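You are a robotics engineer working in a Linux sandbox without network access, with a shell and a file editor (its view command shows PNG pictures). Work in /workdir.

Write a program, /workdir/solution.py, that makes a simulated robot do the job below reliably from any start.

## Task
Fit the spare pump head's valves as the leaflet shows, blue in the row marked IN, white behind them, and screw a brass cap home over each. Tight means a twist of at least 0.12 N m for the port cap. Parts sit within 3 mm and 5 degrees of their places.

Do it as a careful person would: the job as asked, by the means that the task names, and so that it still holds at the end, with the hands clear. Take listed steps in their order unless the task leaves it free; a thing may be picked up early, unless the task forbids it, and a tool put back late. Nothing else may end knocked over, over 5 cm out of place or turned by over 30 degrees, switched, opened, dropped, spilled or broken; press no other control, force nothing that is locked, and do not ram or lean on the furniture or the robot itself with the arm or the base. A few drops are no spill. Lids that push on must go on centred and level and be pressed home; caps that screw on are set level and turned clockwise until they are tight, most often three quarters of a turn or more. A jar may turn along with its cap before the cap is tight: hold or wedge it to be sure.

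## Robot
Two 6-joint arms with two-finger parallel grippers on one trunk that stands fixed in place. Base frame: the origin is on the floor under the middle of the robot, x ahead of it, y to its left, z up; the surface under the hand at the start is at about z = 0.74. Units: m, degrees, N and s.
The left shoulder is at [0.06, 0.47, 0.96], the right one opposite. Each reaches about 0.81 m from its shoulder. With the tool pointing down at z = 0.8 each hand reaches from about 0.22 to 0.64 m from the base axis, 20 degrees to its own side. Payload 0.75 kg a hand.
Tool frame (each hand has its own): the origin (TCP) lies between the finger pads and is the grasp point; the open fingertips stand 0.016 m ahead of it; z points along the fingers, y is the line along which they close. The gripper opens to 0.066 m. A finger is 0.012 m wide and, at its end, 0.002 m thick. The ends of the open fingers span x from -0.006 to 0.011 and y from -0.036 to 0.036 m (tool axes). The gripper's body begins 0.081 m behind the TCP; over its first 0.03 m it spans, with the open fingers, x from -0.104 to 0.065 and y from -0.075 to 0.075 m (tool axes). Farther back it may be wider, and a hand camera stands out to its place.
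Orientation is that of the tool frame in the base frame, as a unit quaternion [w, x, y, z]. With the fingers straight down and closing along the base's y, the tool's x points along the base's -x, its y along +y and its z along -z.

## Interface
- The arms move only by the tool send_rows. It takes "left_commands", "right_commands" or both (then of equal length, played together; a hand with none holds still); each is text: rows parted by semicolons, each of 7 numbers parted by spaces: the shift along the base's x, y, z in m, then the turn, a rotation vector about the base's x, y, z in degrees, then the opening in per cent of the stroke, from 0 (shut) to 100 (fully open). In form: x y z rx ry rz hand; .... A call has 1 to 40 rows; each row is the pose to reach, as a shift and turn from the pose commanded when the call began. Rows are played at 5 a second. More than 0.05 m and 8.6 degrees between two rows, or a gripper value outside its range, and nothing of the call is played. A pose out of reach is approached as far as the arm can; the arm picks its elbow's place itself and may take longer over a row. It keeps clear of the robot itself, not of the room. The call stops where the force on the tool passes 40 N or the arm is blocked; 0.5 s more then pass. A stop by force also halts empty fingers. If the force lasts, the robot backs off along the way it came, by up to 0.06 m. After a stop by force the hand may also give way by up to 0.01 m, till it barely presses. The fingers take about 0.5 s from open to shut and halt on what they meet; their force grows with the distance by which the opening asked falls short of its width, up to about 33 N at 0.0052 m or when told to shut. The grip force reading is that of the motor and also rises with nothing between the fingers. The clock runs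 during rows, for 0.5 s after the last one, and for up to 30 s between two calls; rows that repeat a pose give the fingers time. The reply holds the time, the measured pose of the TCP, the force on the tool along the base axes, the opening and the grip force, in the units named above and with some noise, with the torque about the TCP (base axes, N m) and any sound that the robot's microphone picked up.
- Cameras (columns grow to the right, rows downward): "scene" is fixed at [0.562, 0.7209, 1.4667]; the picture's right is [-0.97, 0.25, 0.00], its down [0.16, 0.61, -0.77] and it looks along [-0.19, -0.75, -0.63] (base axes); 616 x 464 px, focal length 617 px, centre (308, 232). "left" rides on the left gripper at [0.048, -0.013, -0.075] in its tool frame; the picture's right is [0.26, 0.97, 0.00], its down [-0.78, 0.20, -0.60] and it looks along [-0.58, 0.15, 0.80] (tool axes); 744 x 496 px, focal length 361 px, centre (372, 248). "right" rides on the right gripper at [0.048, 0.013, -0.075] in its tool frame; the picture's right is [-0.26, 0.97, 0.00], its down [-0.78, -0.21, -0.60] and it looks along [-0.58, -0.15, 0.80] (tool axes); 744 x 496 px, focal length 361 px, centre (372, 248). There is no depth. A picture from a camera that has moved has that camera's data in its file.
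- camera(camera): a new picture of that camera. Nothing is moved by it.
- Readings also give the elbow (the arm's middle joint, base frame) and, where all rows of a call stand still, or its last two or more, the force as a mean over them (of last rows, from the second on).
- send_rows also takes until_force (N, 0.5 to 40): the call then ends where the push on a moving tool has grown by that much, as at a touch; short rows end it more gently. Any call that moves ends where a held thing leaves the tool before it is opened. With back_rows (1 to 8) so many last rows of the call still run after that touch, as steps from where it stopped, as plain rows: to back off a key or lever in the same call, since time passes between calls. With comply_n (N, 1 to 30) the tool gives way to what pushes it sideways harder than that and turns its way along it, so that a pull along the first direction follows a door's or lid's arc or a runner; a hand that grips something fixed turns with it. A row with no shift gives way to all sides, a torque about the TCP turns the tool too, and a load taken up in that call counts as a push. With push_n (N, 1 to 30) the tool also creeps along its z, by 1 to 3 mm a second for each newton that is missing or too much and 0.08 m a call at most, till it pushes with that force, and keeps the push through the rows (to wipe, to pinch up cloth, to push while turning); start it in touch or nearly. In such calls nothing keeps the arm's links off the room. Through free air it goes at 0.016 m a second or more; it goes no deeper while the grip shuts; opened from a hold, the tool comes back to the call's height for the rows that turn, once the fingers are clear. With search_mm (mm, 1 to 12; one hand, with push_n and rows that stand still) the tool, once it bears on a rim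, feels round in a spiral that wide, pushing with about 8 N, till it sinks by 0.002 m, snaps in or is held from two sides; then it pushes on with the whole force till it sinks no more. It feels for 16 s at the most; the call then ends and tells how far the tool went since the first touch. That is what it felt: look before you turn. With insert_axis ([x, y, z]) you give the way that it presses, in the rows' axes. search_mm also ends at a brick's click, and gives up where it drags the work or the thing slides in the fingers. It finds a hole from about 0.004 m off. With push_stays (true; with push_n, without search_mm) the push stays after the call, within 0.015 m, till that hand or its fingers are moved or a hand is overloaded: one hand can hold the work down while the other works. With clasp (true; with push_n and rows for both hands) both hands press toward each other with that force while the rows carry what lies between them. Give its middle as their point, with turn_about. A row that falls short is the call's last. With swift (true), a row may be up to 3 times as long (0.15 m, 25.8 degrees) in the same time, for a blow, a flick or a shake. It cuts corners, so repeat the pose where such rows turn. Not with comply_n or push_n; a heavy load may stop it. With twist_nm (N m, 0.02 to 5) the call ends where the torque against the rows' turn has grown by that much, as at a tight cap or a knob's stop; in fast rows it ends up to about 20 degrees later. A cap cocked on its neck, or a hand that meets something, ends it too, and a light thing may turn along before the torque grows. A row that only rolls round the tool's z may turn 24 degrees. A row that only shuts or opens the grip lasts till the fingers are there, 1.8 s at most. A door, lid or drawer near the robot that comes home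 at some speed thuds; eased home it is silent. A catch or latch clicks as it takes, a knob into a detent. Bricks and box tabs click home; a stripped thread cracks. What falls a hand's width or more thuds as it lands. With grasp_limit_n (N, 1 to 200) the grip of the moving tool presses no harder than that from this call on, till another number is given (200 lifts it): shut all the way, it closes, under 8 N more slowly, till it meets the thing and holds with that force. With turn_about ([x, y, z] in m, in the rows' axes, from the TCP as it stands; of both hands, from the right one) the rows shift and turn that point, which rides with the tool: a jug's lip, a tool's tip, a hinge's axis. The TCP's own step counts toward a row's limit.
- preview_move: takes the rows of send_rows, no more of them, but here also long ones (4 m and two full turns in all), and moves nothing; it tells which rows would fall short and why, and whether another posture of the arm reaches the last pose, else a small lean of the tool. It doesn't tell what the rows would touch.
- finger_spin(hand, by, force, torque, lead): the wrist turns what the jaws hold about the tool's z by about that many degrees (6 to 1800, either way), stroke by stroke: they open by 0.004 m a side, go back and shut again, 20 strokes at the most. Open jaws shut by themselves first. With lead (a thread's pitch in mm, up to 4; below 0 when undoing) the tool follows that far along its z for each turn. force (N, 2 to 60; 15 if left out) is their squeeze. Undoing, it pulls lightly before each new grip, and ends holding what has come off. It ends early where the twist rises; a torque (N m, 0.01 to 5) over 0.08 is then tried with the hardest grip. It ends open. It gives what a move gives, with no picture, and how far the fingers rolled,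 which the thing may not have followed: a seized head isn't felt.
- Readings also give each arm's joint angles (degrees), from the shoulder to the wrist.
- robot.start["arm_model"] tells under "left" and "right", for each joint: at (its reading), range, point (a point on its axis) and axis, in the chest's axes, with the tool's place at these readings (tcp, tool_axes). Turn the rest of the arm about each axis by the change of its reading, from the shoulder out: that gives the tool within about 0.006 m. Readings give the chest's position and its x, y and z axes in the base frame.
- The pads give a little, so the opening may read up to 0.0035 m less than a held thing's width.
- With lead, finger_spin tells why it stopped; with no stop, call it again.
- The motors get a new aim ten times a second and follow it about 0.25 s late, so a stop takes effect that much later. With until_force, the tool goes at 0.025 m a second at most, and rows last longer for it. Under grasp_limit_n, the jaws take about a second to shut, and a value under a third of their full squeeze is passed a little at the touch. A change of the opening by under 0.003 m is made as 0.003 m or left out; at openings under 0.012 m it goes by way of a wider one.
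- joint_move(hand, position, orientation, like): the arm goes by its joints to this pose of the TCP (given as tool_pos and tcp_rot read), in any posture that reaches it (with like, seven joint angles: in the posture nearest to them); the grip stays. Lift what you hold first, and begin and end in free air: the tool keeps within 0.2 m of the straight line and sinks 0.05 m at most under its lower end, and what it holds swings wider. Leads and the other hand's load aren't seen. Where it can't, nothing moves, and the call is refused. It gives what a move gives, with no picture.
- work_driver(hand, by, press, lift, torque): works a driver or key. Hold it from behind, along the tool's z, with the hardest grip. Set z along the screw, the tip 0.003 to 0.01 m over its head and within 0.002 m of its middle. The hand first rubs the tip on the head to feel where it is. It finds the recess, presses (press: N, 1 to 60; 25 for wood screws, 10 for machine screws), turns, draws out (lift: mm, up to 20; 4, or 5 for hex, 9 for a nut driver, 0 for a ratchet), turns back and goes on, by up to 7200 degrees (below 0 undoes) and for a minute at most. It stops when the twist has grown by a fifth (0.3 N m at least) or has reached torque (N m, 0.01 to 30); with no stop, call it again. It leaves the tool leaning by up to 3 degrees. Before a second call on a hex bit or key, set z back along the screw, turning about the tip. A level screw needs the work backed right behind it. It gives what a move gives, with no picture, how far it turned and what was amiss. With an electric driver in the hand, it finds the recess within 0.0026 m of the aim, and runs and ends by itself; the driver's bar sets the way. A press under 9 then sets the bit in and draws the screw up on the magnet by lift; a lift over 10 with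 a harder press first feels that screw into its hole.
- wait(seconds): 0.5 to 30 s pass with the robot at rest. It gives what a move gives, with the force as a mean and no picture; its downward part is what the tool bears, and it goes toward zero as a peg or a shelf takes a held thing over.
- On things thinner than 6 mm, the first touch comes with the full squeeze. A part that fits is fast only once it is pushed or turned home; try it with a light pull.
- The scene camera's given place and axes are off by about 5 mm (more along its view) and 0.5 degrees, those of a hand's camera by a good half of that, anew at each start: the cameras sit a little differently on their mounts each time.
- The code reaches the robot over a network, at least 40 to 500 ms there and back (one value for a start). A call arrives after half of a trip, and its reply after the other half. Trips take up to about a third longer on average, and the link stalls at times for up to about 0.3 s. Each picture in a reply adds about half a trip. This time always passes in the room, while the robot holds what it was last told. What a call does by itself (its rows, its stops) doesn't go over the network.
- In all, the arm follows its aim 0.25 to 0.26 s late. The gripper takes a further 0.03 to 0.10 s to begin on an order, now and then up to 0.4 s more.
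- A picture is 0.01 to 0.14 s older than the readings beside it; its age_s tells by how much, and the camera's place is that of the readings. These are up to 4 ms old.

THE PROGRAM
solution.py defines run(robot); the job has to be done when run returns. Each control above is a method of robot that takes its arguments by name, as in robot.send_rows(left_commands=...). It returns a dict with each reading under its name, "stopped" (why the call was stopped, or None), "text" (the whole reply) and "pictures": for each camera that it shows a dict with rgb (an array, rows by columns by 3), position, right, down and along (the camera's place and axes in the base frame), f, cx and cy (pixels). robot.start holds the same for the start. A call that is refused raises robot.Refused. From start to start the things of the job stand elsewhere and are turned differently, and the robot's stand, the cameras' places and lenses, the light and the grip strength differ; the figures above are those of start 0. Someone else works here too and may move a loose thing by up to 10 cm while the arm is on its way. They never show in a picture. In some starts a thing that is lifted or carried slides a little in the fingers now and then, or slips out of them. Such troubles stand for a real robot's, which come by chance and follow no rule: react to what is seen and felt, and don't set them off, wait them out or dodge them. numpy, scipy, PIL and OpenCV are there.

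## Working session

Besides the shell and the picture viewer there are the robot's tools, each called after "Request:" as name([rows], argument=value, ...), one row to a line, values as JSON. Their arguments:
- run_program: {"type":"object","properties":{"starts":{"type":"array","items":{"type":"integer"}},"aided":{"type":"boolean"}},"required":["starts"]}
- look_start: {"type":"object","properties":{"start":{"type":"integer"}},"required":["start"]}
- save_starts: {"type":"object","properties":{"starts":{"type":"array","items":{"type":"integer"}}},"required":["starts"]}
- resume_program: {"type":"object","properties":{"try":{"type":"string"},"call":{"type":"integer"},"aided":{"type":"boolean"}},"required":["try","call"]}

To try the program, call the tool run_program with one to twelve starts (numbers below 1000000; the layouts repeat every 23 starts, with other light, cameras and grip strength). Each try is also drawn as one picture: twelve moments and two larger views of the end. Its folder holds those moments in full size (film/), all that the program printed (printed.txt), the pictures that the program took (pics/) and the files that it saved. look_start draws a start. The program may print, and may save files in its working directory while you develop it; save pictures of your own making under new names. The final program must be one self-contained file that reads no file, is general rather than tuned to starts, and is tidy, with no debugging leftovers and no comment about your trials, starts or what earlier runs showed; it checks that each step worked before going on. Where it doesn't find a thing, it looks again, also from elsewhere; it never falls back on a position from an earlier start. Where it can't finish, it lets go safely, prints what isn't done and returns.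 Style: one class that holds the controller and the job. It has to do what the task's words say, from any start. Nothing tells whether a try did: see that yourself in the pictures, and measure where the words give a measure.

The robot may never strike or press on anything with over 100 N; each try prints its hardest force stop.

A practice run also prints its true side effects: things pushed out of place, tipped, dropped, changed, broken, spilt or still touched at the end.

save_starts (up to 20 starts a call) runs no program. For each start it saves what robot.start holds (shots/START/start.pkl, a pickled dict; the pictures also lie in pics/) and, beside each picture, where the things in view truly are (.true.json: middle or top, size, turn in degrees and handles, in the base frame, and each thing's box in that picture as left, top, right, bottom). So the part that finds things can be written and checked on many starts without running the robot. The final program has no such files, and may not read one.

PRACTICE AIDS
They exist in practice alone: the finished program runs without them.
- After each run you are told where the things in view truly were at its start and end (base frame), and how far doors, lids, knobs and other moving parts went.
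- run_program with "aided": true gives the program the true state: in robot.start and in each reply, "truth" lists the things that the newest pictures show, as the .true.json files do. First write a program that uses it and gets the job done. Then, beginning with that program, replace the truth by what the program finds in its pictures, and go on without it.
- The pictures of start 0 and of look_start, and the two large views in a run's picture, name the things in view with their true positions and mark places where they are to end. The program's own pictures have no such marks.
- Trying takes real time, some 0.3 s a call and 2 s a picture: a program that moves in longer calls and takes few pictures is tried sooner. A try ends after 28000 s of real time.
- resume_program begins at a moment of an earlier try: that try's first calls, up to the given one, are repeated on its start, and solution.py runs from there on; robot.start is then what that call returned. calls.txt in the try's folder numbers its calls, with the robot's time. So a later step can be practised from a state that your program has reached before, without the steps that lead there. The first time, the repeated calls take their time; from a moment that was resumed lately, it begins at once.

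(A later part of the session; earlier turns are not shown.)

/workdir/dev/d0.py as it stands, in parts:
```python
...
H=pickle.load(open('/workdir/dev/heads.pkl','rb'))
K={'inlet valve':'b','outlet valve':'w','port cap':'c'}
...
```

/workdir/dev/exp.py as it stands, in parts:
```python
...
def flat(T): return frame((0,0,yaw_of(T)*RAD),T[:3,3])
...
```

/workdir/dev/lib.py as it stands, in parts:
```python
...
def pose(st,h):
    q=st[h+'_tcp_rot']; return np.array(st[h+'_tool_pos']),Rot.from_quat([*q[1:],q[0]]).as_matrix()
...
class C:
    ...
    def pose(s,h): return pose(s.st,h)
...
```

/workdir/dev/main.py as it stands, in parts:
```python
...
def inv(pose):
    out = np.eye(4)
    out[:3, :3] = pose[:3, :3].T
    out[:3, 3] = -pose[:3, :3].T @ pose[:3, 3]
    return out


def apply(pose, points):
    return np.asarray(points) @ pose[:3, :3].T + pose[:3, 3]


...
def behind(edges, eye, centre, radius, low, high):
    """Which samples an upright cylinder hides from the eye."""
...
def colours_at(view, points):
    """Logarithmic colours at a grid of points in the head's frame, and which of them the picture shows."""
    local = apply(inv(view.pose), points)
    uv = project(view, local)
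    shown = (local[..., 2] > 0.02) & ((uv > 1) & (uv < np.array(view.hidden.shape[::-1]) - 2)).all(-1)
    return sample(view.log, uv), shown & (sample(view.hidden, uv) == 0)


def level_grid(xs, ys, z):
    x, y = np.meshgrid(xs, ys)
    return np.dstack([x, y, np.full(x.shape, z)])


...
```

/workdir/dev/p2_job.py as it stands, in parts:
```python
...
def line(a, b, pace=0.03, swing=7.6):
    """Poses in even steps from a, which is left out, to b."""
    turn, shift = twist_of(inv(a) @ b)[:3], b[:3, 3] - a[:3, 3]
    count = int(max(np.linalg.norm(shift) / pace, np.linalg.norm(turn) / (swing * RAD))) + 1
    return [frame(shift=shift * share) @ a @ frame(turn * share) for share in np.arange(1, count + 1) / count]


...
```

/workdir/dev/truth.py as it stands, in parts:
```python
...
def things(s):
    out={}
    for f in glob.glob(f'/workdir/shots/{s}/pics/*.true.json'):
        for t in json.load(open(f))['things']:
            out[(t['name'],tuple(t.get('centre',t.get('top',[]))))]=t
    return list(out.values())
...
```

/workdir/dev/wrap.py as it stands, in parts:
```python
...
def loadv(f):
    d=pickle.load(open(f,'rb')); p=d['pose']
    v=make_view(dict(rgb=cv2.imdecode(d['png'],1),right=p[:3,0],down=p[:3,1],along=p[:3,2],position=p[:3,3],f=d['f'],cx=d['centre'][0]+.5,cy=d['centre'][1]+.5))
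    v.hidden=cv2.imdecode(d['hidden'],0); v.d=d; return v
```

Request:
run_program(starts=[19,23,25,27,28,30,32,34,36,39])

```text
start 19: the program ran to its end; ended at 29 s after 16 calls; force stops 0; side effects: none; picture: runs/017_start19/film.png
truly, at the start (base frame, m): inlet valve middle [0.531, 0.206, 0.753], turned -109.0 degrees; inlet valve middle [0.6, 0.24, 0.753], turned -130.0 degrees; inlet valve middle [0.625, -0.003, 0.753], turned -79.0 degrees; outlet valve middle [0.401, 0.007, 0.753], turned -149.0 degrees; outlet valve middle [0.437, -0.051, 0.753], turned -144.0 degrees; outlet valve middle [0.591, -0.048, 0.753], turned -87.0 degrees; port cap middle [0.514, 0.278, 0.751], turned -134.0 degrees; port cap middle [0.461, 0.214, 0.751], turned -128.0 degrees; port cap middle [0.485, 0.15, 0.751], turned -137.0 degrees; port cap middle [0.412, 0.129, 0.751], turned -139.0 degrees; port cap middle [0.37, 0.089, 0.751], turned -129.0 degrees; brown mailer right inner wall middle [0.665, 0.376, 0.741], turned to -0.0 degrees (shut 90.0, open 0.0); brown mailer right front ear middle [0.665, 0.491, 0.741], turned to -0.0 degrees (shut 90.0, open 0.0); nozzle kit box middle [0.647, 0.265, 0.75], turned -42.0 degrees; brown mailer right wall top middle [0.689, 0.4, 0.741], turned to -0.0 degrees (shut 90.0, open 0.0); brown mailer right outer wall middle [0.714, 0.425, 0.741], turned to -0.0 degrees (shut 90.0, open 0.0)
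truly, at the end (base frame, m): inlet valve middle [0.531, 0.206, 0.753], turned -109.0 degrees; inlet valve middle [0.6, 0.24, 0.753], turned -130.0 degrees; inlet valve middle [0.625, -0.003, 0.753], turned -79.0 degrees; outlet valve middle [0.401, 0.007, 0.753], turned -149.0 degrees; outlet valve middle [0.437, -0.051, 0.753], turned -144.0 degrees; outlet valve middle [0.591, -0.048, 0.753], turned -87.0 degrees; port cap middle [0.514, 0.278, 0.751], turned -134.0 degrees; port cap middle [0.461, 0.214, 0.751], turned -128.0 degrees; port cap middle [0.485, 0.15, 0.751], turned -137.0 degrees; port cap middle [0.412, 0.129, 0.751], turned -139.0 degrees; port cap middle [0.37, 0.089, 0.751], turned -129.0 degrees; port cap middle [0.335, 0.158, 0.751], turned -157.0 degrees; leaflet middle [0.766, -0.081, 0.873], turned -134.0 degrees; nozzle kit box middle [0.647, 0.265, 0.75], turned -42.0 degrees; tap lever middle [0.5, -0.453, 1.02], turned to -0.0 degrees (shut 0.0, open 90.0)
truly, parts that move: brown mailer right inner wall turns from 90 (shut) to 0 (open) degrees: -0 at the start, -0 to -0 on the way, -0 at the end; brown mailer right front ear turns from 90 (shut) to 0 (open) degrees: -0 at the start, -0 to -0 on the way, -0 at the end; brown mailer right wall top turns from 90 (shut) to 0 (open) degrees: -0 at the start, -0 to -0 on the way, -0 at the end; brown mailer right outer wall turns from 90 (shut) to 0 (open) degrees: -0 at the start, -0 to -0 on the way, -0 at the end; tap lever turns from 0 (shut) to 90 (open) degrees: -0 at the start, -0 to -0 on the way, -0 at the end

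start 23: the program ran to its end; ended at 27 s after 16 calls; force stops 0; side effects: none; picture: runs/017_start23/film.png
truly, at the start (base frame, m): inlet valve middle [0.575, 0.164, 0.753], turned -171.0 degrees; inlet valve middle [0.614, 0.112, 0.753], turned -98.0 degrees; inlet valve middle [0.661, 0.084, 0.753], turned 91.0 degrees; outlet valve middle [0.428, -0.146, 0.753], turned -130.0 degrees; outlet valve middle [0.375, -0.048, 0.753], turned -83.0 degrees; outlet valve middle [0.413, -0.076, 0.753], turned -173.0 degrees; port cap middle [0.391, 0.195, 0.751], turned -135.0 degrees; port cap middle [0.479, 0.17, 0.751], turned 38.0 degrees; port cap middle [0.375, 0.127, 0.751], turned -136.0 degrees; port cap middle [0.436, 0.114, 0.751], turned 21.0 degrees; port cap middle [0.376, 0.027, 0.751], turned -169.0 degrees; nozzle kit box middle [0.612, 0.23, 0.75], turned -42.0 degrees; brown mailer right inner wall middle [0.63, 0.34, 0.741], turned to -0.0 degrees (shut 90.0, open 0.0); brown mailer right wall top middle [0.654, 0.364, 0.741], turned to -0.0 degrees (shut 90.0, open 0.0); brown mailer right front ear middle [0.63, 0.455, 0.741], turned to -0.0 degrees (shut 90.0, open 0.0); brown mailer right outer wall middle [0.679, 0.389, 0.741], turned to -0.0 degrees (shut 90.0, open 0.0)
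truly, at the end (base frame, m): inlet valve middle [0.575, 0.164, 0.753], turned -171.0 degrees; inlet valve middle [0.614, 0.112, 0.753], turned -98.0 degrees; inlet valve middle [0.661, 0.084, 0.753], turned 91.0 degrees; outlet valve middle [0.428, -0.146, 0.753], turned -130.0 degrees; outlet valve middle [0.413, -0.076, 0.753], turned -173.0 degrees; port cap middle [0.391, 0.195, 0.751], turned -135.0 degrees; port cap middle [0.479, 0.17, 0.751], turned 38.0 degrees; port cap middle [0.375, 0.127, 0.751], turned -136.0 degrees; port cap middle [0.436, 0.114, 0.751], turned 21.0 degrees; port cap middle [0.376, 0.027, 0.751], turned -169.0 degrees; leaflet middle [0.692, -0.083, 0.873], turned -131.0 degrees; nozzle kit box middle [0.612, 0.23, 0.75], turned -42.0 degrees
truly, parts that move: brown mailer right inner wall turns from 90 (shut) to 0 (open) degrees: -0 at the start, -0 to -0 on the way, -0 at the end; brown mailer right wall top turns from 90 (shut) to 0 (open) degrees: -0 at the start, -0 to -0 on the way, -0 at the end; brown mailer right front ear turns from 90 (shut) to 0 (open) degrees: -0 at the start, -0 to -0 on the way, -0 at the end; brown mailer right outer wall turns from 90 (shut) to 0 (open) degrees: -0 at the start, -0 to -0 on the way, -0 at the end; brown mailer right back ear turns from 90 (shut) to 0 (open) degrees: 0 at the start, 0 to 0 on the way, 0 at the end

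start 25: the program ran to its end; ended at 24 s after 16 calls; force stops 0; side effects: none; picture: runs/017_start25/film.png
truly, at the start (base frame, m): inlet valve middle [0.578, 0.18, 0.753], turned 4.0 degrees; inlet valve middle [0.611, 0.146, 0.753], turned 8.0 degrees; inlet valve middle [0.656, 0.118, 0.753], turned -67.0 degrees; outlet valve middle [0.324, -0.034, 0.753], turned -53.0 degrees; outlet valve middle [0.385, -0.095, 0.753], turned -105.0 degrees; outlet valve middle [0.442, -0.104, 0.753], turned -91.0 degrees; port cap middle [0.4, 0.172, 0.751], turned -118.0 degrees; port cap middle [0.525, 0.214, 0.751], turned -159.0 degrees; port cap middle [0.478, 0.148, 0.751], turned -135.0 degrees; port cap middle [0.398, 0.087, 0.751], turned -108.0 degrees; port cap middle [0.335, 0.056, 0.751], turned 107.0 degrees; port cap middle [0.257, 0.073, 0.751], turned 134.0 degrees; leaflet middle [0.699, -0.108, 0.873], turned -127.0 degrees
truly, at the end (base frame, m): inlet valve middle [0.578, 0.18, 0.753], turned 4.0 degrees; inlet valve middle [0.611, 0.146, 0.753], turned 8.0 degrees; inlet valve middle [0.656, 0.118, 0.753], turned -67.0 degrees; outlet valve middle [0.324, -0.034, 0.753], turned -53.0 degrees; outlet valve middle [0.385, -0.095, 0.753], turned -105.0 degrees; outlet valve middle [0.442, -0.104, 0.753], turned -91.0 degrees; port cap middle [0.4, 0.172, 0.751], turned -118.0 degrees; port cap middle [0.525, 0.214, 0.751], turned -159.0 degrees; port cap middle [0.478, 0.148, 0.751], turned -135.0 degrees; port cap middle [0.398, 0.087, 0.751], turned -108.0 degrees; port cap middle [0.335, 0.056, 0.751], turned 107.0 degrees; port cap middle [0.257, 0.073, 0.751], turned 134.0 degrees; leaflet middle [0.699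, -0.108, 0.873], turned -127.0 degrees; nozzle kit box middle [0.612, 0.23, 0.75], turned -42.0 degrees
truly, parts that move: brown mailer right inner wall turns from 90 (shut) to 0 (open) degrees: -0 at the start, -0 to -0 on the way, -0 at the end; brown mailer right wall top turns from 90 (shut) to 0 (open) degrees: -0 at the start, -0 to -0 on the way, -0 at the end

start 27: the program ran to its end; ended at 32 s after 16 calls; force stops 0; side effects: none; picture: runs/017_start27/film.png
truly, at the start (base frame, m): inlet valve middle [0.406, 0.248, 0.753], turned -151.0 degrees; inlet valve middle [0.517, 0.245, 0.753], turned -119.0 degrees; inlet valve middle [0.531, 0.194, 0.753], turned -89.0 degrees; outlet valve middle [0.3, 0.03, 0.753], turned -167.0 degrees; outlet valve middle [0.341, -0.007, 0.753], turned -111.0 degrees; outlet valve middle [0.369, -0.038, 0.753], turned -61.0 degrees; port cap middle [0.47, 0.288, 0.751], turned -140.0 degrees; port cap middle [0.412, 0.173, 0.751], turned -147.0 degrees; port cap middle [0.328, 0.155, 0.751], turned -164.0 degrees; port cap middle [0.3, 0.101, 0.751], turned -135.0 degrees; port cap middle [0.236, 0.044, 0.751], turned -122.0 degrees; brown mailer right inner wall middle [0.595, 0.376, 0.741], turned to -0.0 degrees (shut 90.0, open 0.0); nozzle kit box middle [0.576, 0.265, 0.75], turned -42.0 degrees; brown mailer right wall top middle [0.619, 0.4, 0.741], turned to -0.0 degrees (shut 90.0, open 0.0); brown mailer right front ear middle [0.595, 0.491, 0.741], turned to -0.0 degrees (shut 90.0, open 0.0); leaflet middle [0.662, -0.043, 0.873], turned -136.0 degrees
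truly, at the end (base frame, m): inlet valve middle [0.406, 0.248, 0.753], turned -151.0 degrees; inlet valve middle [0.517, 0.245, 0.753], turned -119.0 degrees; inlet valve middle [0.531, 0.194, 0.753], turned -89.0 degrees; outlet valve middle [0.3, 0.03, 0.753], turned -167.0 degrees; outlet valve middle [0.341, -0.007, 0.753], turned -111.0 degrees; outlet valve middle [0.369, -0.038, 0.753], turned -61.0 degrees; port cap middle [0.47, 0.288, 0.751], turned -140.0 degrees; port cap middle [0.342, 0.226, 0.751], turned -50.0 degrees; port cap middle [0.412, 0.173, 0.751], turned -147.0 degrees; port cap middle [0.328, 0.155, 0.751], turned -164.0 degrees; port cap middle [0.3, 0.101, 0.751], turned -135.0 degrees; port cap middle [0.236, 0.044, 0.751], turned -122.0 degrees; leaflet middle [0.662, -0.043, 0.873], turned -136.0 degrees; nozzle kit box middle [0.576, 0.265, 0.75], turned -42.0 degrees; brown mailer right inner wall middle [0.595, 0.376, 0.741], turned to -0.0 degrees (shut 90.0, open 0.0)
truly, parts that move: brown mailer right inner wall turns from 90 (shut) to 0 (open) degrees: -0 at the start, -0 to -0 on the way, -0 at the end; brown mailer right wall top turns from 90 (shut) to 0 (open) degrees: -0 at the start, -0 to -0 on the way, -0 at the end; brown mailer right front ear turns from 90 (shut) to 0 (open) degrees: -0 at the start, -0 to -0 on the way, -0 at the end

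start 28: the program ran to its end; ended at 25 s after 16 calls; force stops 0; side effects: none; picture: runs/017_start28/film.png
truly, at the start (base frame, m): inlet valve middle [0.53, 0.221, 0.753], turned -130.0 degrees; inlet valve middle [0.567, 0.143, 0.753], turned -117.0 degrees; inlet valve middle [0.645, 0.099, 0.753], turned -111.0 degrees; outlet valve middle [0.363, -0.044, 0.753], turned -147.0 degrees; outlet valve middle [0.403, -0.098, 0.753], turned -108.0 degrees; outlet valve middle [0.459, -0.14, 0.753], turned -76.0 degrees; port cap middle [0.462, 0.247, 0.751], turned -148.0 degrees; port cap middle [0.454, 0.183, 0.751], turned -141.0 degrees; port cap middle [0.432, 0.128, 0.751], turned -138.0 degrees; port cap middle [0.38, 0.11, 0.751], turned -121.0 degrees; port cap middle [0.319, 0.07, 0.751], turned -136.0 degrees; port cap middle [0.283, 0.022, 0.751], turned 150.0 degrees; leaflet middle [0.69, -0.114, 0.873], turned -130.0 degrees; nozzle kit box middle [0.612, 0.23, 0.75], turned -42.0 degrees; brown mailer right inner wall middle [0.63, 0.34, 0.741], turned to -0.0 degrees (shut 90.0, open 0.0); brown mailer right wall top middle [0.654, 0.364, 0.741], turned to -0.0 degrees (shut 90.0, open 0.0)
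truly, at the end (base frame, m): inlet valve middle [0.53, 0.221, 0.753], turned -130.0 degrees; inlet valve middle [0.567, 0.143, 0.753], turned -117.0 degrees; inlet valve middle [0.645, 0.099, 0.753], turned -111.0 degrees; outlet valve middle [0.363, -0.044, 0.753], turned -147.0 degrees; outlet valve middle [0.403, -0.098, 0.753], turned -108.0 degrees; outlet valve middle [0.459, -0.14, 0.753], turned -76.0 degrees; port cap middle [0.462, 0.247, 0.751], turned -148.0 degrees; port cap middle [0.454, 0.183, 0.751], turned -141.0 degrees; port cap middle [0.432, 0.128, 0.751], turned -138.0 degrees; port cap middle [0.38, 0.11, 0.751], turned -121.0 degrees; port cap middle [0.319, 0.07, 0.751], turned -136.0 degrees; port cap middle [0.283, 0.022, 0.751], turned 150.0 degrees; leaflet middle [0.69, -0.114, 0.873], turned -130.0 degrees; nozzle kit box middle [0.612, 0.23, 0.75], turned -42.0 degrees
truly, parts that move: brown mailer right inner wall turns from 90 (shut) to 0 (open) degrees: -0 at the start, -0 to -0 on the way, -0 at the end; brown mailer right wall top turns from 90 (shut) to 0 (open) degrees: -0 at the start, -0 to -0 on the way, -0 at the end; brown mailer right back ear turns from 90 (shut) to 0 (open) degrees: 0 at the start, 0 to 0 on the way, 0 at the end

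start 30: the program ran to its end; ended at 26 s after 16 calls; force stops 0; side effects: none; picture: runs/017_start30/film.png
truly, at the start (base frame, m): inlet valve middle [0.47, 0.171, 0.753], turned -135.0 degrees; inlet valve middle [0.592, 0.144, 0.753], turned -142.0 degrees; inlet valve middle [0.626, 0.115, 0.753], turned -84.0 degrees; outlet valve middle [0.345, -0.014, 0.753], turned -115.0 degrees; outlet valve middle [0.559, -0.081, 0.753], turned -101.0 degrees; outlet valve middle [0.485, -0.153, 0.753], turned -105.0 degrees; port cap middle [0.441, 0.233, 0.751], turned -172.0 degrees; port cap middle [0.515, 0.203, 0.751], turned -133.0 degrees; port cap middle [0.438, 0.131, 0.751], turned 137.0 degrees; port cap middle [0.391, 0.102, 0.751], turned -133.0 degrees; port cap middle [0.334, 0.054, 0.751], turned -99.0 degrees; port cap middle [0.289, 0.019, 0.751], turned -116.0 degrees; brown mailer right inner wall middle [0.63, 0.34, 0.741], turned to -0.0 degrees (shut 90.0, open 0.0); brown mailer right front ear middle [0.63, 0.455, 0.741], turned to -0.0 degrees (shut 90.0, open 0.0); nozzle kit box middle [0.612, 0.23, 0.75], turned -42.0 degrees; brown mailer right wall top middle [0.654, 0.364, 0.741], turned to -0.0 degrees (shut 90.0, open 0.0)
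truly, at the end (base frame, m): inlet valve middle [0.47, 0.171, 0.753], turned -135.0 degrees; inlet valve middle [0.592, 0.144, 0.753], turned -142.0 degrees; inlet valve middle [0.626, 0.115, 0.753], turned -84.0 degrees; outlet valve middle [0.345, -0.014, 0.753], turned -115.0 degrees; outlet valve middle [0.559, -0.081, 0.753], turned -101.0 degrees; outlet valve middle [0.485, -0.153, 0.753], turned -105.0 degrees; port cap middle [0.441, 0.233, 0.751], turned -172.0 degrees; port cap middle [0.515, 0.203, 0.751], turned -133.0 degrees; port cap middle [0.438, 0.131, 0.751], turned 137.0 degrees; port cap middle [0.391, 0.102, 0.751], turned -133.0 degrees; port cap middle [0.334, 0.054, 0.751], turned -99.0 degrees; port cap middle [0.289, 0.019, 0.751], turned -116.0 degrees; leaflet middle [0.728, -0.134, 0.873], turned -139.0 degrees; nozzle kit box middle [0.612, 0.23, 0.75], turned -42.0 degrees; tap lever middle [0.465, -0.489, 1.02], turned to -0.0 degrees (shut 0.0, open 90.0)
truly, parts that move: brown mailer right inner wall turns from 90 (shut) to 0 (open) degrees: -0 at the start, -0 to -0 on the way, -0 at the end; brown mailer right front ear turns from 90 (shut) to 0 (open) degrees: -0 at the start, -0 to -0 on the way, -0 at the end; brown mailer right wall top turns from 90 (shut) to 0 (open) degrees: -0 at the start, -0 to -0 on the way, -0 at the end; tap lever turns from 0 (shut) to 90 (open) degrees: -0 at the start, -0 to -0 on the way, -0 at the end

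start 32: the program ran to its end; ended at 32 s after 16 calls; force stops 0; side effects: none; picture: runs/017_start32/film.png
truly, at the start (base frame, m): inlet valve middle [0.382, 0.232, 0.753], turned 68.0 degrees; inlet valve middle [0.522, 0.305, 0.753], turned -88.0 degrees; inlet valve middle [0.631, 0.2, 0.753], turned -76.0 degrees; outlet valve middle [0.324, 0.043, 0.753], turned 0.0 degrees; outlet valve middle [0.353, -0.002, 0.753], turned -114.0 degrees; outlet valve middle [0.404, -0.026, 0.753], turned -65.0 degrees; port cap middle [0.381, 0.3, 0.751], turned -129.0 degrees; port cap middle [0.48, 0.328, 0.751], turned -143.0 degrees; port cap middle [0.415, 0.265, 0.751], turned -126.0 degrees; port cap middle [0.337, 0.203, 0.751], turned -158.0 degrees; port cap middle [0.281, 0.166, 0.751], turned -131.0 degrees; port cap middle [0.315, 0.122, 0.751], turned -108.0 degrees; leaflet middle [0.66, -0.013, 0.873], turned -140.0 degrees; tap lever middle [0.43, -0.383, 1.02], turned to -0.0 degrees (shut 0.0, open 90.0); nozzle kit box middle [0.576, 0.336, 0.75], turned -42.0 degrees; brown mailer right inner wall middle [0.595, 0.447, 0.741], turned to -0.0 degrees (shut 90.0, open 0.0)
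truly, at the end (base frame, m): inlet valve middle [0.382, 0.232, 0.753], turned 68.0 degrees; inlet valve middle [0.522, 0.305, 0.753], turned -88.0 degrees; inlet valve middle [0.631, 0.2, 0.753], turned -76.0 degrees; outlet valve middle [0.324, 0.043, 0.753], turned 0.0 degrees; outlet valve middle [0.353, -0.002, 0.753], turned -114.0 degrees; outlet valve middle [0.404, -0.026, 0.753], turned -65.0 degrees; port cap middle [0.381, 0.3, 0.751], turned -129.0 degrees; port cap middle [0.48, 0.328, 0.751], turned -143.0 degrees; port cap middle [0.415, 0.265, 0.751], turned -126.0 degrees; port cap middle [0.337, 0.203, 0.751], turned -158.0 degrees; port cap middle [0.281, 0.166, 0.751], turned -131.0 degrees; port cap middle [0.315, 0.122, 0.751], turned -108.0 degrees; leaflet middle [0.66, -0.013, 0.873], turned -140.0 degrees; tap lever middle [0.43, -0.383, 1.02], turned to -0.0 degrees (shut 0.0, open 90.0); nozzle kit box middle [0.576, 0.336, 0.75], turned -42.0 degrees; brown mailer right inner wall middle [0.595, 0.447, 0.741], turned to -0.0 degrees (shut 90.0, open 0.0)
truly, parts that move: tap lever turns from 0 (shut) to 90 (open) degrees: -0 at the start, -0 to -0 on the way, -0 at the end; brown mailer right inner wall turns from 90 (shut) to 0 (open) degrees: -0 at the start, -0 to -0 on the way, -0 at the end

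start 34: the program ran to its end; ended at 31 s after 16 calls; force stops 0; side effects: none; picture: runs/017_start34/film.png
truly, at the start (base frame, m): inlet valve middle [0.487, 0.239, 0.753], turned -109.0 degrees; inlet valve middle [0.601, 0.164, 0.753], turned -138.0 degrees; inlet valve middle [0.623, 0.107, 0.753], turned -63.0 degrees; outlet valve middle [0.333, -0.031, 0.753], turned -144.0 degrees; outlet valve middle [0.377, -0.068, 0.753], turned 45.0 degrees; outlet valve middle [0.413, -0.109, 0.753], turned -89.0 degrees; port cap middle [0.413, 0.273, 0.751], turned 168.0 degrees; port cap middle [0.445, 0.199, 0.751], turned -132.0 degrees; port cap middle [0.382, 0.174, 0.751], turned -123.0 degrees; port cap middle [0.326, 0.149, 0.751], turned -125.0 degrees; port cap middle [0.302, 0.089, 0.751], turned -129.0 degrees; port cap middle [0.254, 0.175, 0.751], turned -111.0 degrees; leaflet middle [0.686, -0.082, 0.873], turned -128.0 degrees; nozzle kit box middle [0.576, 0.265, 0.75], turned -42.0 degrees; tap lever middle [0.429, -0.454, 1.02], turned to -0.0 degrees (shut 0.0, open 90.0); brown mailer right inner wall middle [0.595, 0.376, 0.741], turned to -0.0 degrees (shut 90.0, open 0.0)
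truly, at the end (base frame, m): inlet valve middle [0.487, 0.239, 0.753], turned -109.0 degrees; inlet valve middle [0.601, 0.164, 0.753], turned -138.0 degrees; inlet valve middle [0.623, 0.107, 0.753], turned -63.0 degrees; outlet valve middle [0.333, -0.031, 0.753], turned -144.0 degrees; outlet valve middle [0.377, -0.068, 0.753], turned 45.0 degrees; outlet valve middle [0.413, -0.109, 0.753], turned -89.0 degrees; port cap middle [0.413, 0.273, 0.751], turned 168.0 degrees; port cap middle [0.445, 0.199, 0.751], turned -132.0 degrees; port cap middle [0.382, 0.174, 0.751], turned -123.0 degrees; port cap middle [0.326, 0.149, 0.751], turned -125.0 degrees; port cap middle [0.302, 0.089, 0.751], turned -129.0 degrees; port cap middle [0.254, 0.175, 0.751], turned -111.0 degrees; leaflet middle [0.686, -0.082, 0.873], turned -128.0 degrees; nozzle kit box middle [0.576, 0.265, 0.75], turned -42.0 degrees; tap lever middle [0.429, -0.454, 1.02], turned to -0.0 degrees (shut 0.0, open 90.0); brown mailer right inner wall middle [0.595, 0.376, 0.741], turned to -0.0 degrees (shut 90.0, open 0.0)
truly, parts that move: tap lever turns from 0 (shut) to 90 (open) degrees: -0 at the start, -0 to -0 on the way, -0 at the end; brown mailer right inner wall turns from 90 (shut) to 0 (open) degrees: -0 at the start, -0 to -0 on the way, -0 at the end; brown mailer right wall top turns from 90 (shut) to 0 (open) degrees: -0 at the start, -0 to -0 on the way, -0 at the end

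start 36: the program ran to its end; ended at 27 s after 16 calls; force stops 0; side effects: none; picture: runs/017_start36/film.png
truly, at the start (base frame, m): inlet valve middle [0.576, 0.158, 0.753], turned -130.0 degrees; inlet valve middle [0.653, 0.128, 0.753], turned -120.0 degrees; inlet valve middle [0.661, 0.078, 0.753], turned -82.0 degrees; outlet valve middle [0.358, -0.048, 0.753], turned -51.0 degrees; outlet valve middle [0.398, -0.084, 0.753], turned -110.0 degrees; outlet valve middle [0.457, -0.136, 0.753], turned -70.0 degrees; port cap middle [0.474, 0.253, 0.751], turned -104.0 degrees; port cap middle [0.436, 0.195, 0.751], turned -115.0 degrees; port cap middle [0.47, 0.154, 0.751], turned -144.0 degrees; port cap middle [0.386, 0.101, 0.751], turned -109.0 degrees; port cap middle [0.358, 0.04, 0.751], turned 85.0 degrees; port cap middle [0.316, 0.002, 0.751], turned 143.0 degrees; nozzle kit box middle [0.612, 0.23, 0.75], turned -42.0 degrees; brown mailer right inner wall middle [0.63, 0.34, 0.741], turned to -0.0 degrees (shut 90.0, open 0.0); brown mailer right wall top middle [0.654, 0.364, 0.741], turned to -0.0 degrees (shut 90.0, open 0.0); brown mailer right front ear middle [0.63, 0.455, 0.741], turned to -0.0 degrees (shut 90.0, open 0.0)
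truly, at the end (base frame, m): inlet valve middle [0.576, 0.158, 0.753], turned -130.0 degrees; inlet valve middle [0.653, 0.128, 0.753], turned -120.0 degrees; inlet valve middle [0.661, 0.078, 0.753], turned -82.0 degrees; outlet valve middle [0.358, -0.048, 0.753], turned -51.0 degrees; outlet valve middle [0.398, -0.084, 0.753], turned -110.0 degrees; outlet valve middle [0.457, -0.136, 0.753], turned -70.0 degrees; port cap middle [0.474, 0.253, 0.751], turned -104.0 degrees; port cap middle [0.436, 0.195, 0.751], turned -115.0 degrees; port cap middle [0.47, 0.154, 0.751], turned -144.0 degrees; port cap middle [0.386, 0.101, 0.751], turned -109.0 degrees; port cap middle [0.358, 0.04, 0.751], turned 85.0 degrees; port cap middle [0.316, 0.002, 0.751], turned 143.0 degrees; leaflet middle [0.708, -0.124, 0.873], turned -131.0 degrees; nozzle kit box middle [0.612, 0.23, 0.75], turned -42.0 degrees
truly, parts that move: brown mailer right inner wall turns from 90 (shut) to 0 (open) degrees: -0 at the start, -0 to -0 on the way, -0 at the end; brown mailer right wall top turns from 90 (shut) to 0 (open) degrees: -0 at the start, -0 to -0 on the way, -0 at the end; brown mailer right front ear turns from 90 (shut) to 0 (open) degrees: -0 at the start, -0 to -0 on the way, -0 at the end

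start 39: the program ran to its end; ended at 24 s after 16 calls; force stops 0; side effects: none; picture: runs/017_start39/film.png
truly, at the start (base frame, m): inlet valve middle [0.576, 0.236, 0.753], turned -119.0 degrees; inlet valve middle [0.609, 0.168, 0.753], turned -108.0 degrees; inlet valve middle [0.671, 0.247, 0.753], turned 31.0 degrees; outlet valve middle [0.352, 0.003, 0.753], turned -151.0 degrees; outlet valve middle [0.408, -0.031, 0.753], turned -128.0 degrees; outlet valve middle [0.462, -0.078, 0.753], turned -96.0 degrees; port cap middle [0.446, 0.272, 0.751], turned -120.0 degrees; port cap middle [0.525, 0.259, 0.751], turned -136.0 degrees; port cap middle [0.363, 0.185, 0.751], turned -162.0 degrees; port cap middle [0.413, 0.225, 0.751], turned 51.0 degrees; port cap middle [0.34, 0.117, 0.751], turned 150.0 degrees; port cap middle [0.312, 0.051, 0.751], turned -32.0 degrees; leaflet middle [0.717, -0.054, 0.873], turned -125.0 degrees; nozzle kit box middle [0.612, 0.301, 0.75], turned -42.0 degrees; brown mailer right inner wall middle [0.63, 0.411, 0.741], turned to -0.0 degrees (shut 90.0, open 0.0)
truly, at the end (base frame, m): inlet valve middle [0.576, 0.236, 0.753], turned -119.0 degrees; inlet valve middle [0.609, 0.168, 0.753], turned -108.0 degrees; inlet valve middle [0.671, 0.247, 0.753], turned 31.0 degrees; outlet valve middle [0.352, 0.003, 0.753], turned -151.0 degrees; outlet valve middle [0.408, -0.031, 0.753], turned -128.0 degrees; outlet valve middle [0.462, -0.078, 0.753], turned -96.0 degrees; port cap middle [0.446, 0.272, 0.751], turned -120.0 degrees; port cap middle [0.525, 0.259, 0.751], turned -136.0 degrees; port cap middle [0.363, 0.185, 0.751], turned -162.0 degrees; port cap middle [0.413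, 0.225, 0.751], turned 51.0 degrees; port cap middle [0.34, 0.117, 0.751], turned 150.0 degrees; port cap middle [0.312, 0.051, 0.751], turned -32.0 degrees; leaflet middle [0.717, -0.054, 0.873], turned -125.0 degrees; nozzle kit box middle [0.612, 0.301, 0.75], turned -42.0 degrees
truly, parts that move: brown mailer right inner wall turns from 90 (shut) to 0 (open) degrees: -0 at the start, -0 to -0 on the way, -0 at the end; brown mailer right wall top turns from 90 (shut) to 0 (open) degrees: -0 at the start, -0 to -0 on the way, -0 at the end
```

```bash
cd /workdir
grep -h sight runs/017_*/log.txt | awk '{print $4,$5,$6}' | paste - - - - - -
cat >> dev/d0.py <<'E'
def views():
    for d in sorted(glob.glob('/workdir/runs/01[67]_start*')):
        for f in sorted(glob.glob(d+'/v*.pkl')): yield int(d.split('start')[1]),f[-8:-4],loadv(f)
def truth(s,head=None):
    T={(K[t['name']],tuple(t['centre'])) for u in (s%23,s%23+23) if u<40 for t in things(u) if t['name'] in K}
    return [(k,apply(inv(H[s%23]),c)*[1,1,0]) for k,c in T]
E
cat > dev/d2.py <<'E'
from d0 import *
pts={k:[] for k in 'bwcx'}
for s,name,v in views():
    P=level_grid(np.arange(-.25,.22,.002),np.arange(-.24,.1,.002),0); col,shown=colours_at(v,P); flat=P.reshape(-1,3); col=col.reshape(-1,3); shown=shown.ravel(); eye=v.pose[:3,3]
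    ok=shown&~(np.abs(flat[:,:2])<[.11,.09]).all(1)
    if ok.sum()<300: print(s,name,'few'); continue
    bench=np.median(col[ok],0); rel=col-bench; F=np.c_[rel[:,0]-rel[:,2],rel[:,1]-rel[:,2],rel[:,1]]
    for k,p in truth(s):
        r,h=(.015,.022) if k=='c' else (.01,.026)
        ins=behind(flat,eye,p,.7*r,0,h); ring=behind(flat,eye,p,r+.007,0,h+.005)&~behind(flat,eye,p,r+.003,0,h+.002)
        if ins.sum()>20 and shown[ins].all(): pts[k].append(F[ins]); pts['x'].append(F[ring&shown])
np.set_printoptions(precision=2,suppress=True,formatter={})
for k in pts:
    A=np.vstack(pts[k]); print(k,len(pts[k]),'pct 5,25,50,75,95 of r-b,g-b,g:',np.percentile(A,[5,25,50,75,95],axis=0).T.tolist().__class__(np.round(np.percentile(A,[5,25,50,75,95],axis=0).T,2).tolist()))
    M=np.array([np.median(a,0) for a in pts[k] if len(a)]); print('   medians min/max',M.min(0),M.max(0))
im=np.zeros((500,1400,3),'u1')
for k,c in zip('xbwc',[(90,90,90),(255,120,0),(255,255,255),(0,200,255)]):
    A=np.vstack(pts[k])[::3]
    for o,(a,b) in ((0,(0,1)),(700,(0,2))):
        x=np.clip((A[:,a]*190+250),0,699).astype(int)+o; y=np.clip(330-A[:,b]*170,0,499).astype(int); im[y,x]=c
for o in (0,700):
    for g in np.arange(-1,2.1,.5): cv2.line(im,(int(g*190+250+o),490),(int(g*190+250+o),499),(0,0,255)); cv2.line(im,(o,int(330-g*170)),(o+10,int(330-g*170)),(0,0,255))
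cv2.imwrite('/workdir/view/a.png',im)
E
cd dev; python3 d2.py
```

```text
True 0.70 503	True 0.66 532	True 0.65 547	True 0.72 446	True 0.81 157	True 0.61 566
True 0.73 559	True 0.68 544	True 0.64 556	True 0.73 455	True 0.83 163	True 0.59 567
True 0.67 555	True 0.64 541	True 0.63 556	True 0.66 452	True 0.75 150	True 0.64 567
True 0.66 578	True 0.63 544	True 0.62 554	True 0.68 421	True 0.77 120	True 0.75 568
True 0.62 550	True 0.60 544	True 0.53 556	True 0.63 451	True 0.75 165	True 0.69 569
True 0.58 543	True 0.56 542	True 0.56 556	True 0.58 445	True 0.66 150	True 0.69 566
True 0.61 578	True 0.56 548	True 0.49 554	True 0.62 389	False 0.80 66	True 0.68 566
True 0.74 574	True 0.69 547	True 0.62 556	True 0.76 390	False 0.86 85	True 0.79 568
True 0.68 552	True 0.68 543	True 0.67 556	True 0.70 460	True 0.74 173	True 0.69 567
True 0.75 573	True 0.72 542	True 0.68 551	True 0.79 437	False 0.90 96	True 0.71 567
b 147 pct 5,25,50,75,95 of r-b,g-b,g: [[-0.72, -0.56, -0.27, -0.02, 0.04], [-0.38, -0.33, -0.19, -0.01, 0.01], [-0.76, -0.49, -0.21, -0.07, 0.05]]
   medians min/max [-0.62 -0.35 -0.5 ] [0.01 0.02 0.07]
w 32 pct 5,25,50,75,95 of r-b,g-b,g: [[-0.04, -0.0, 0.21, 0.25, 0.27], [-0.02, 0.0, 0.11, 0.14, 0.16], [-0.53, -0.19, -0.07, 0.27, 0.52]]
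   medians min/max [-0.04 -0.02 -0.25] [0.27 0.16 0.39]
c 134 pct 5,25,50,75,95 of r-b,g-b,g: [[-0.03, 0.27, 0.92, 1.13, 1.23], [-0.02, 0.16, 0.66, 0.81, 0.89], [-0.51, -0.22, -0.07, 0.12, 0.46]]
   medians min/max [-0.03 -0.02 -0.61] [1.15 0.83 0.6 ]
x 313 pct 5,25,50,75,95 of r-b,g-b,g: [[-0.05, -0.03, -0.01, 0.0, 0.26], [-0.03, -0.01, -0.0, 0.0, 0.13], [-0.36, -0.12, -0.03, 0.02, 0.09]]
   medians min/max [-0.04 -0.02 -0.38] [0.2  0.03 0.12]
```

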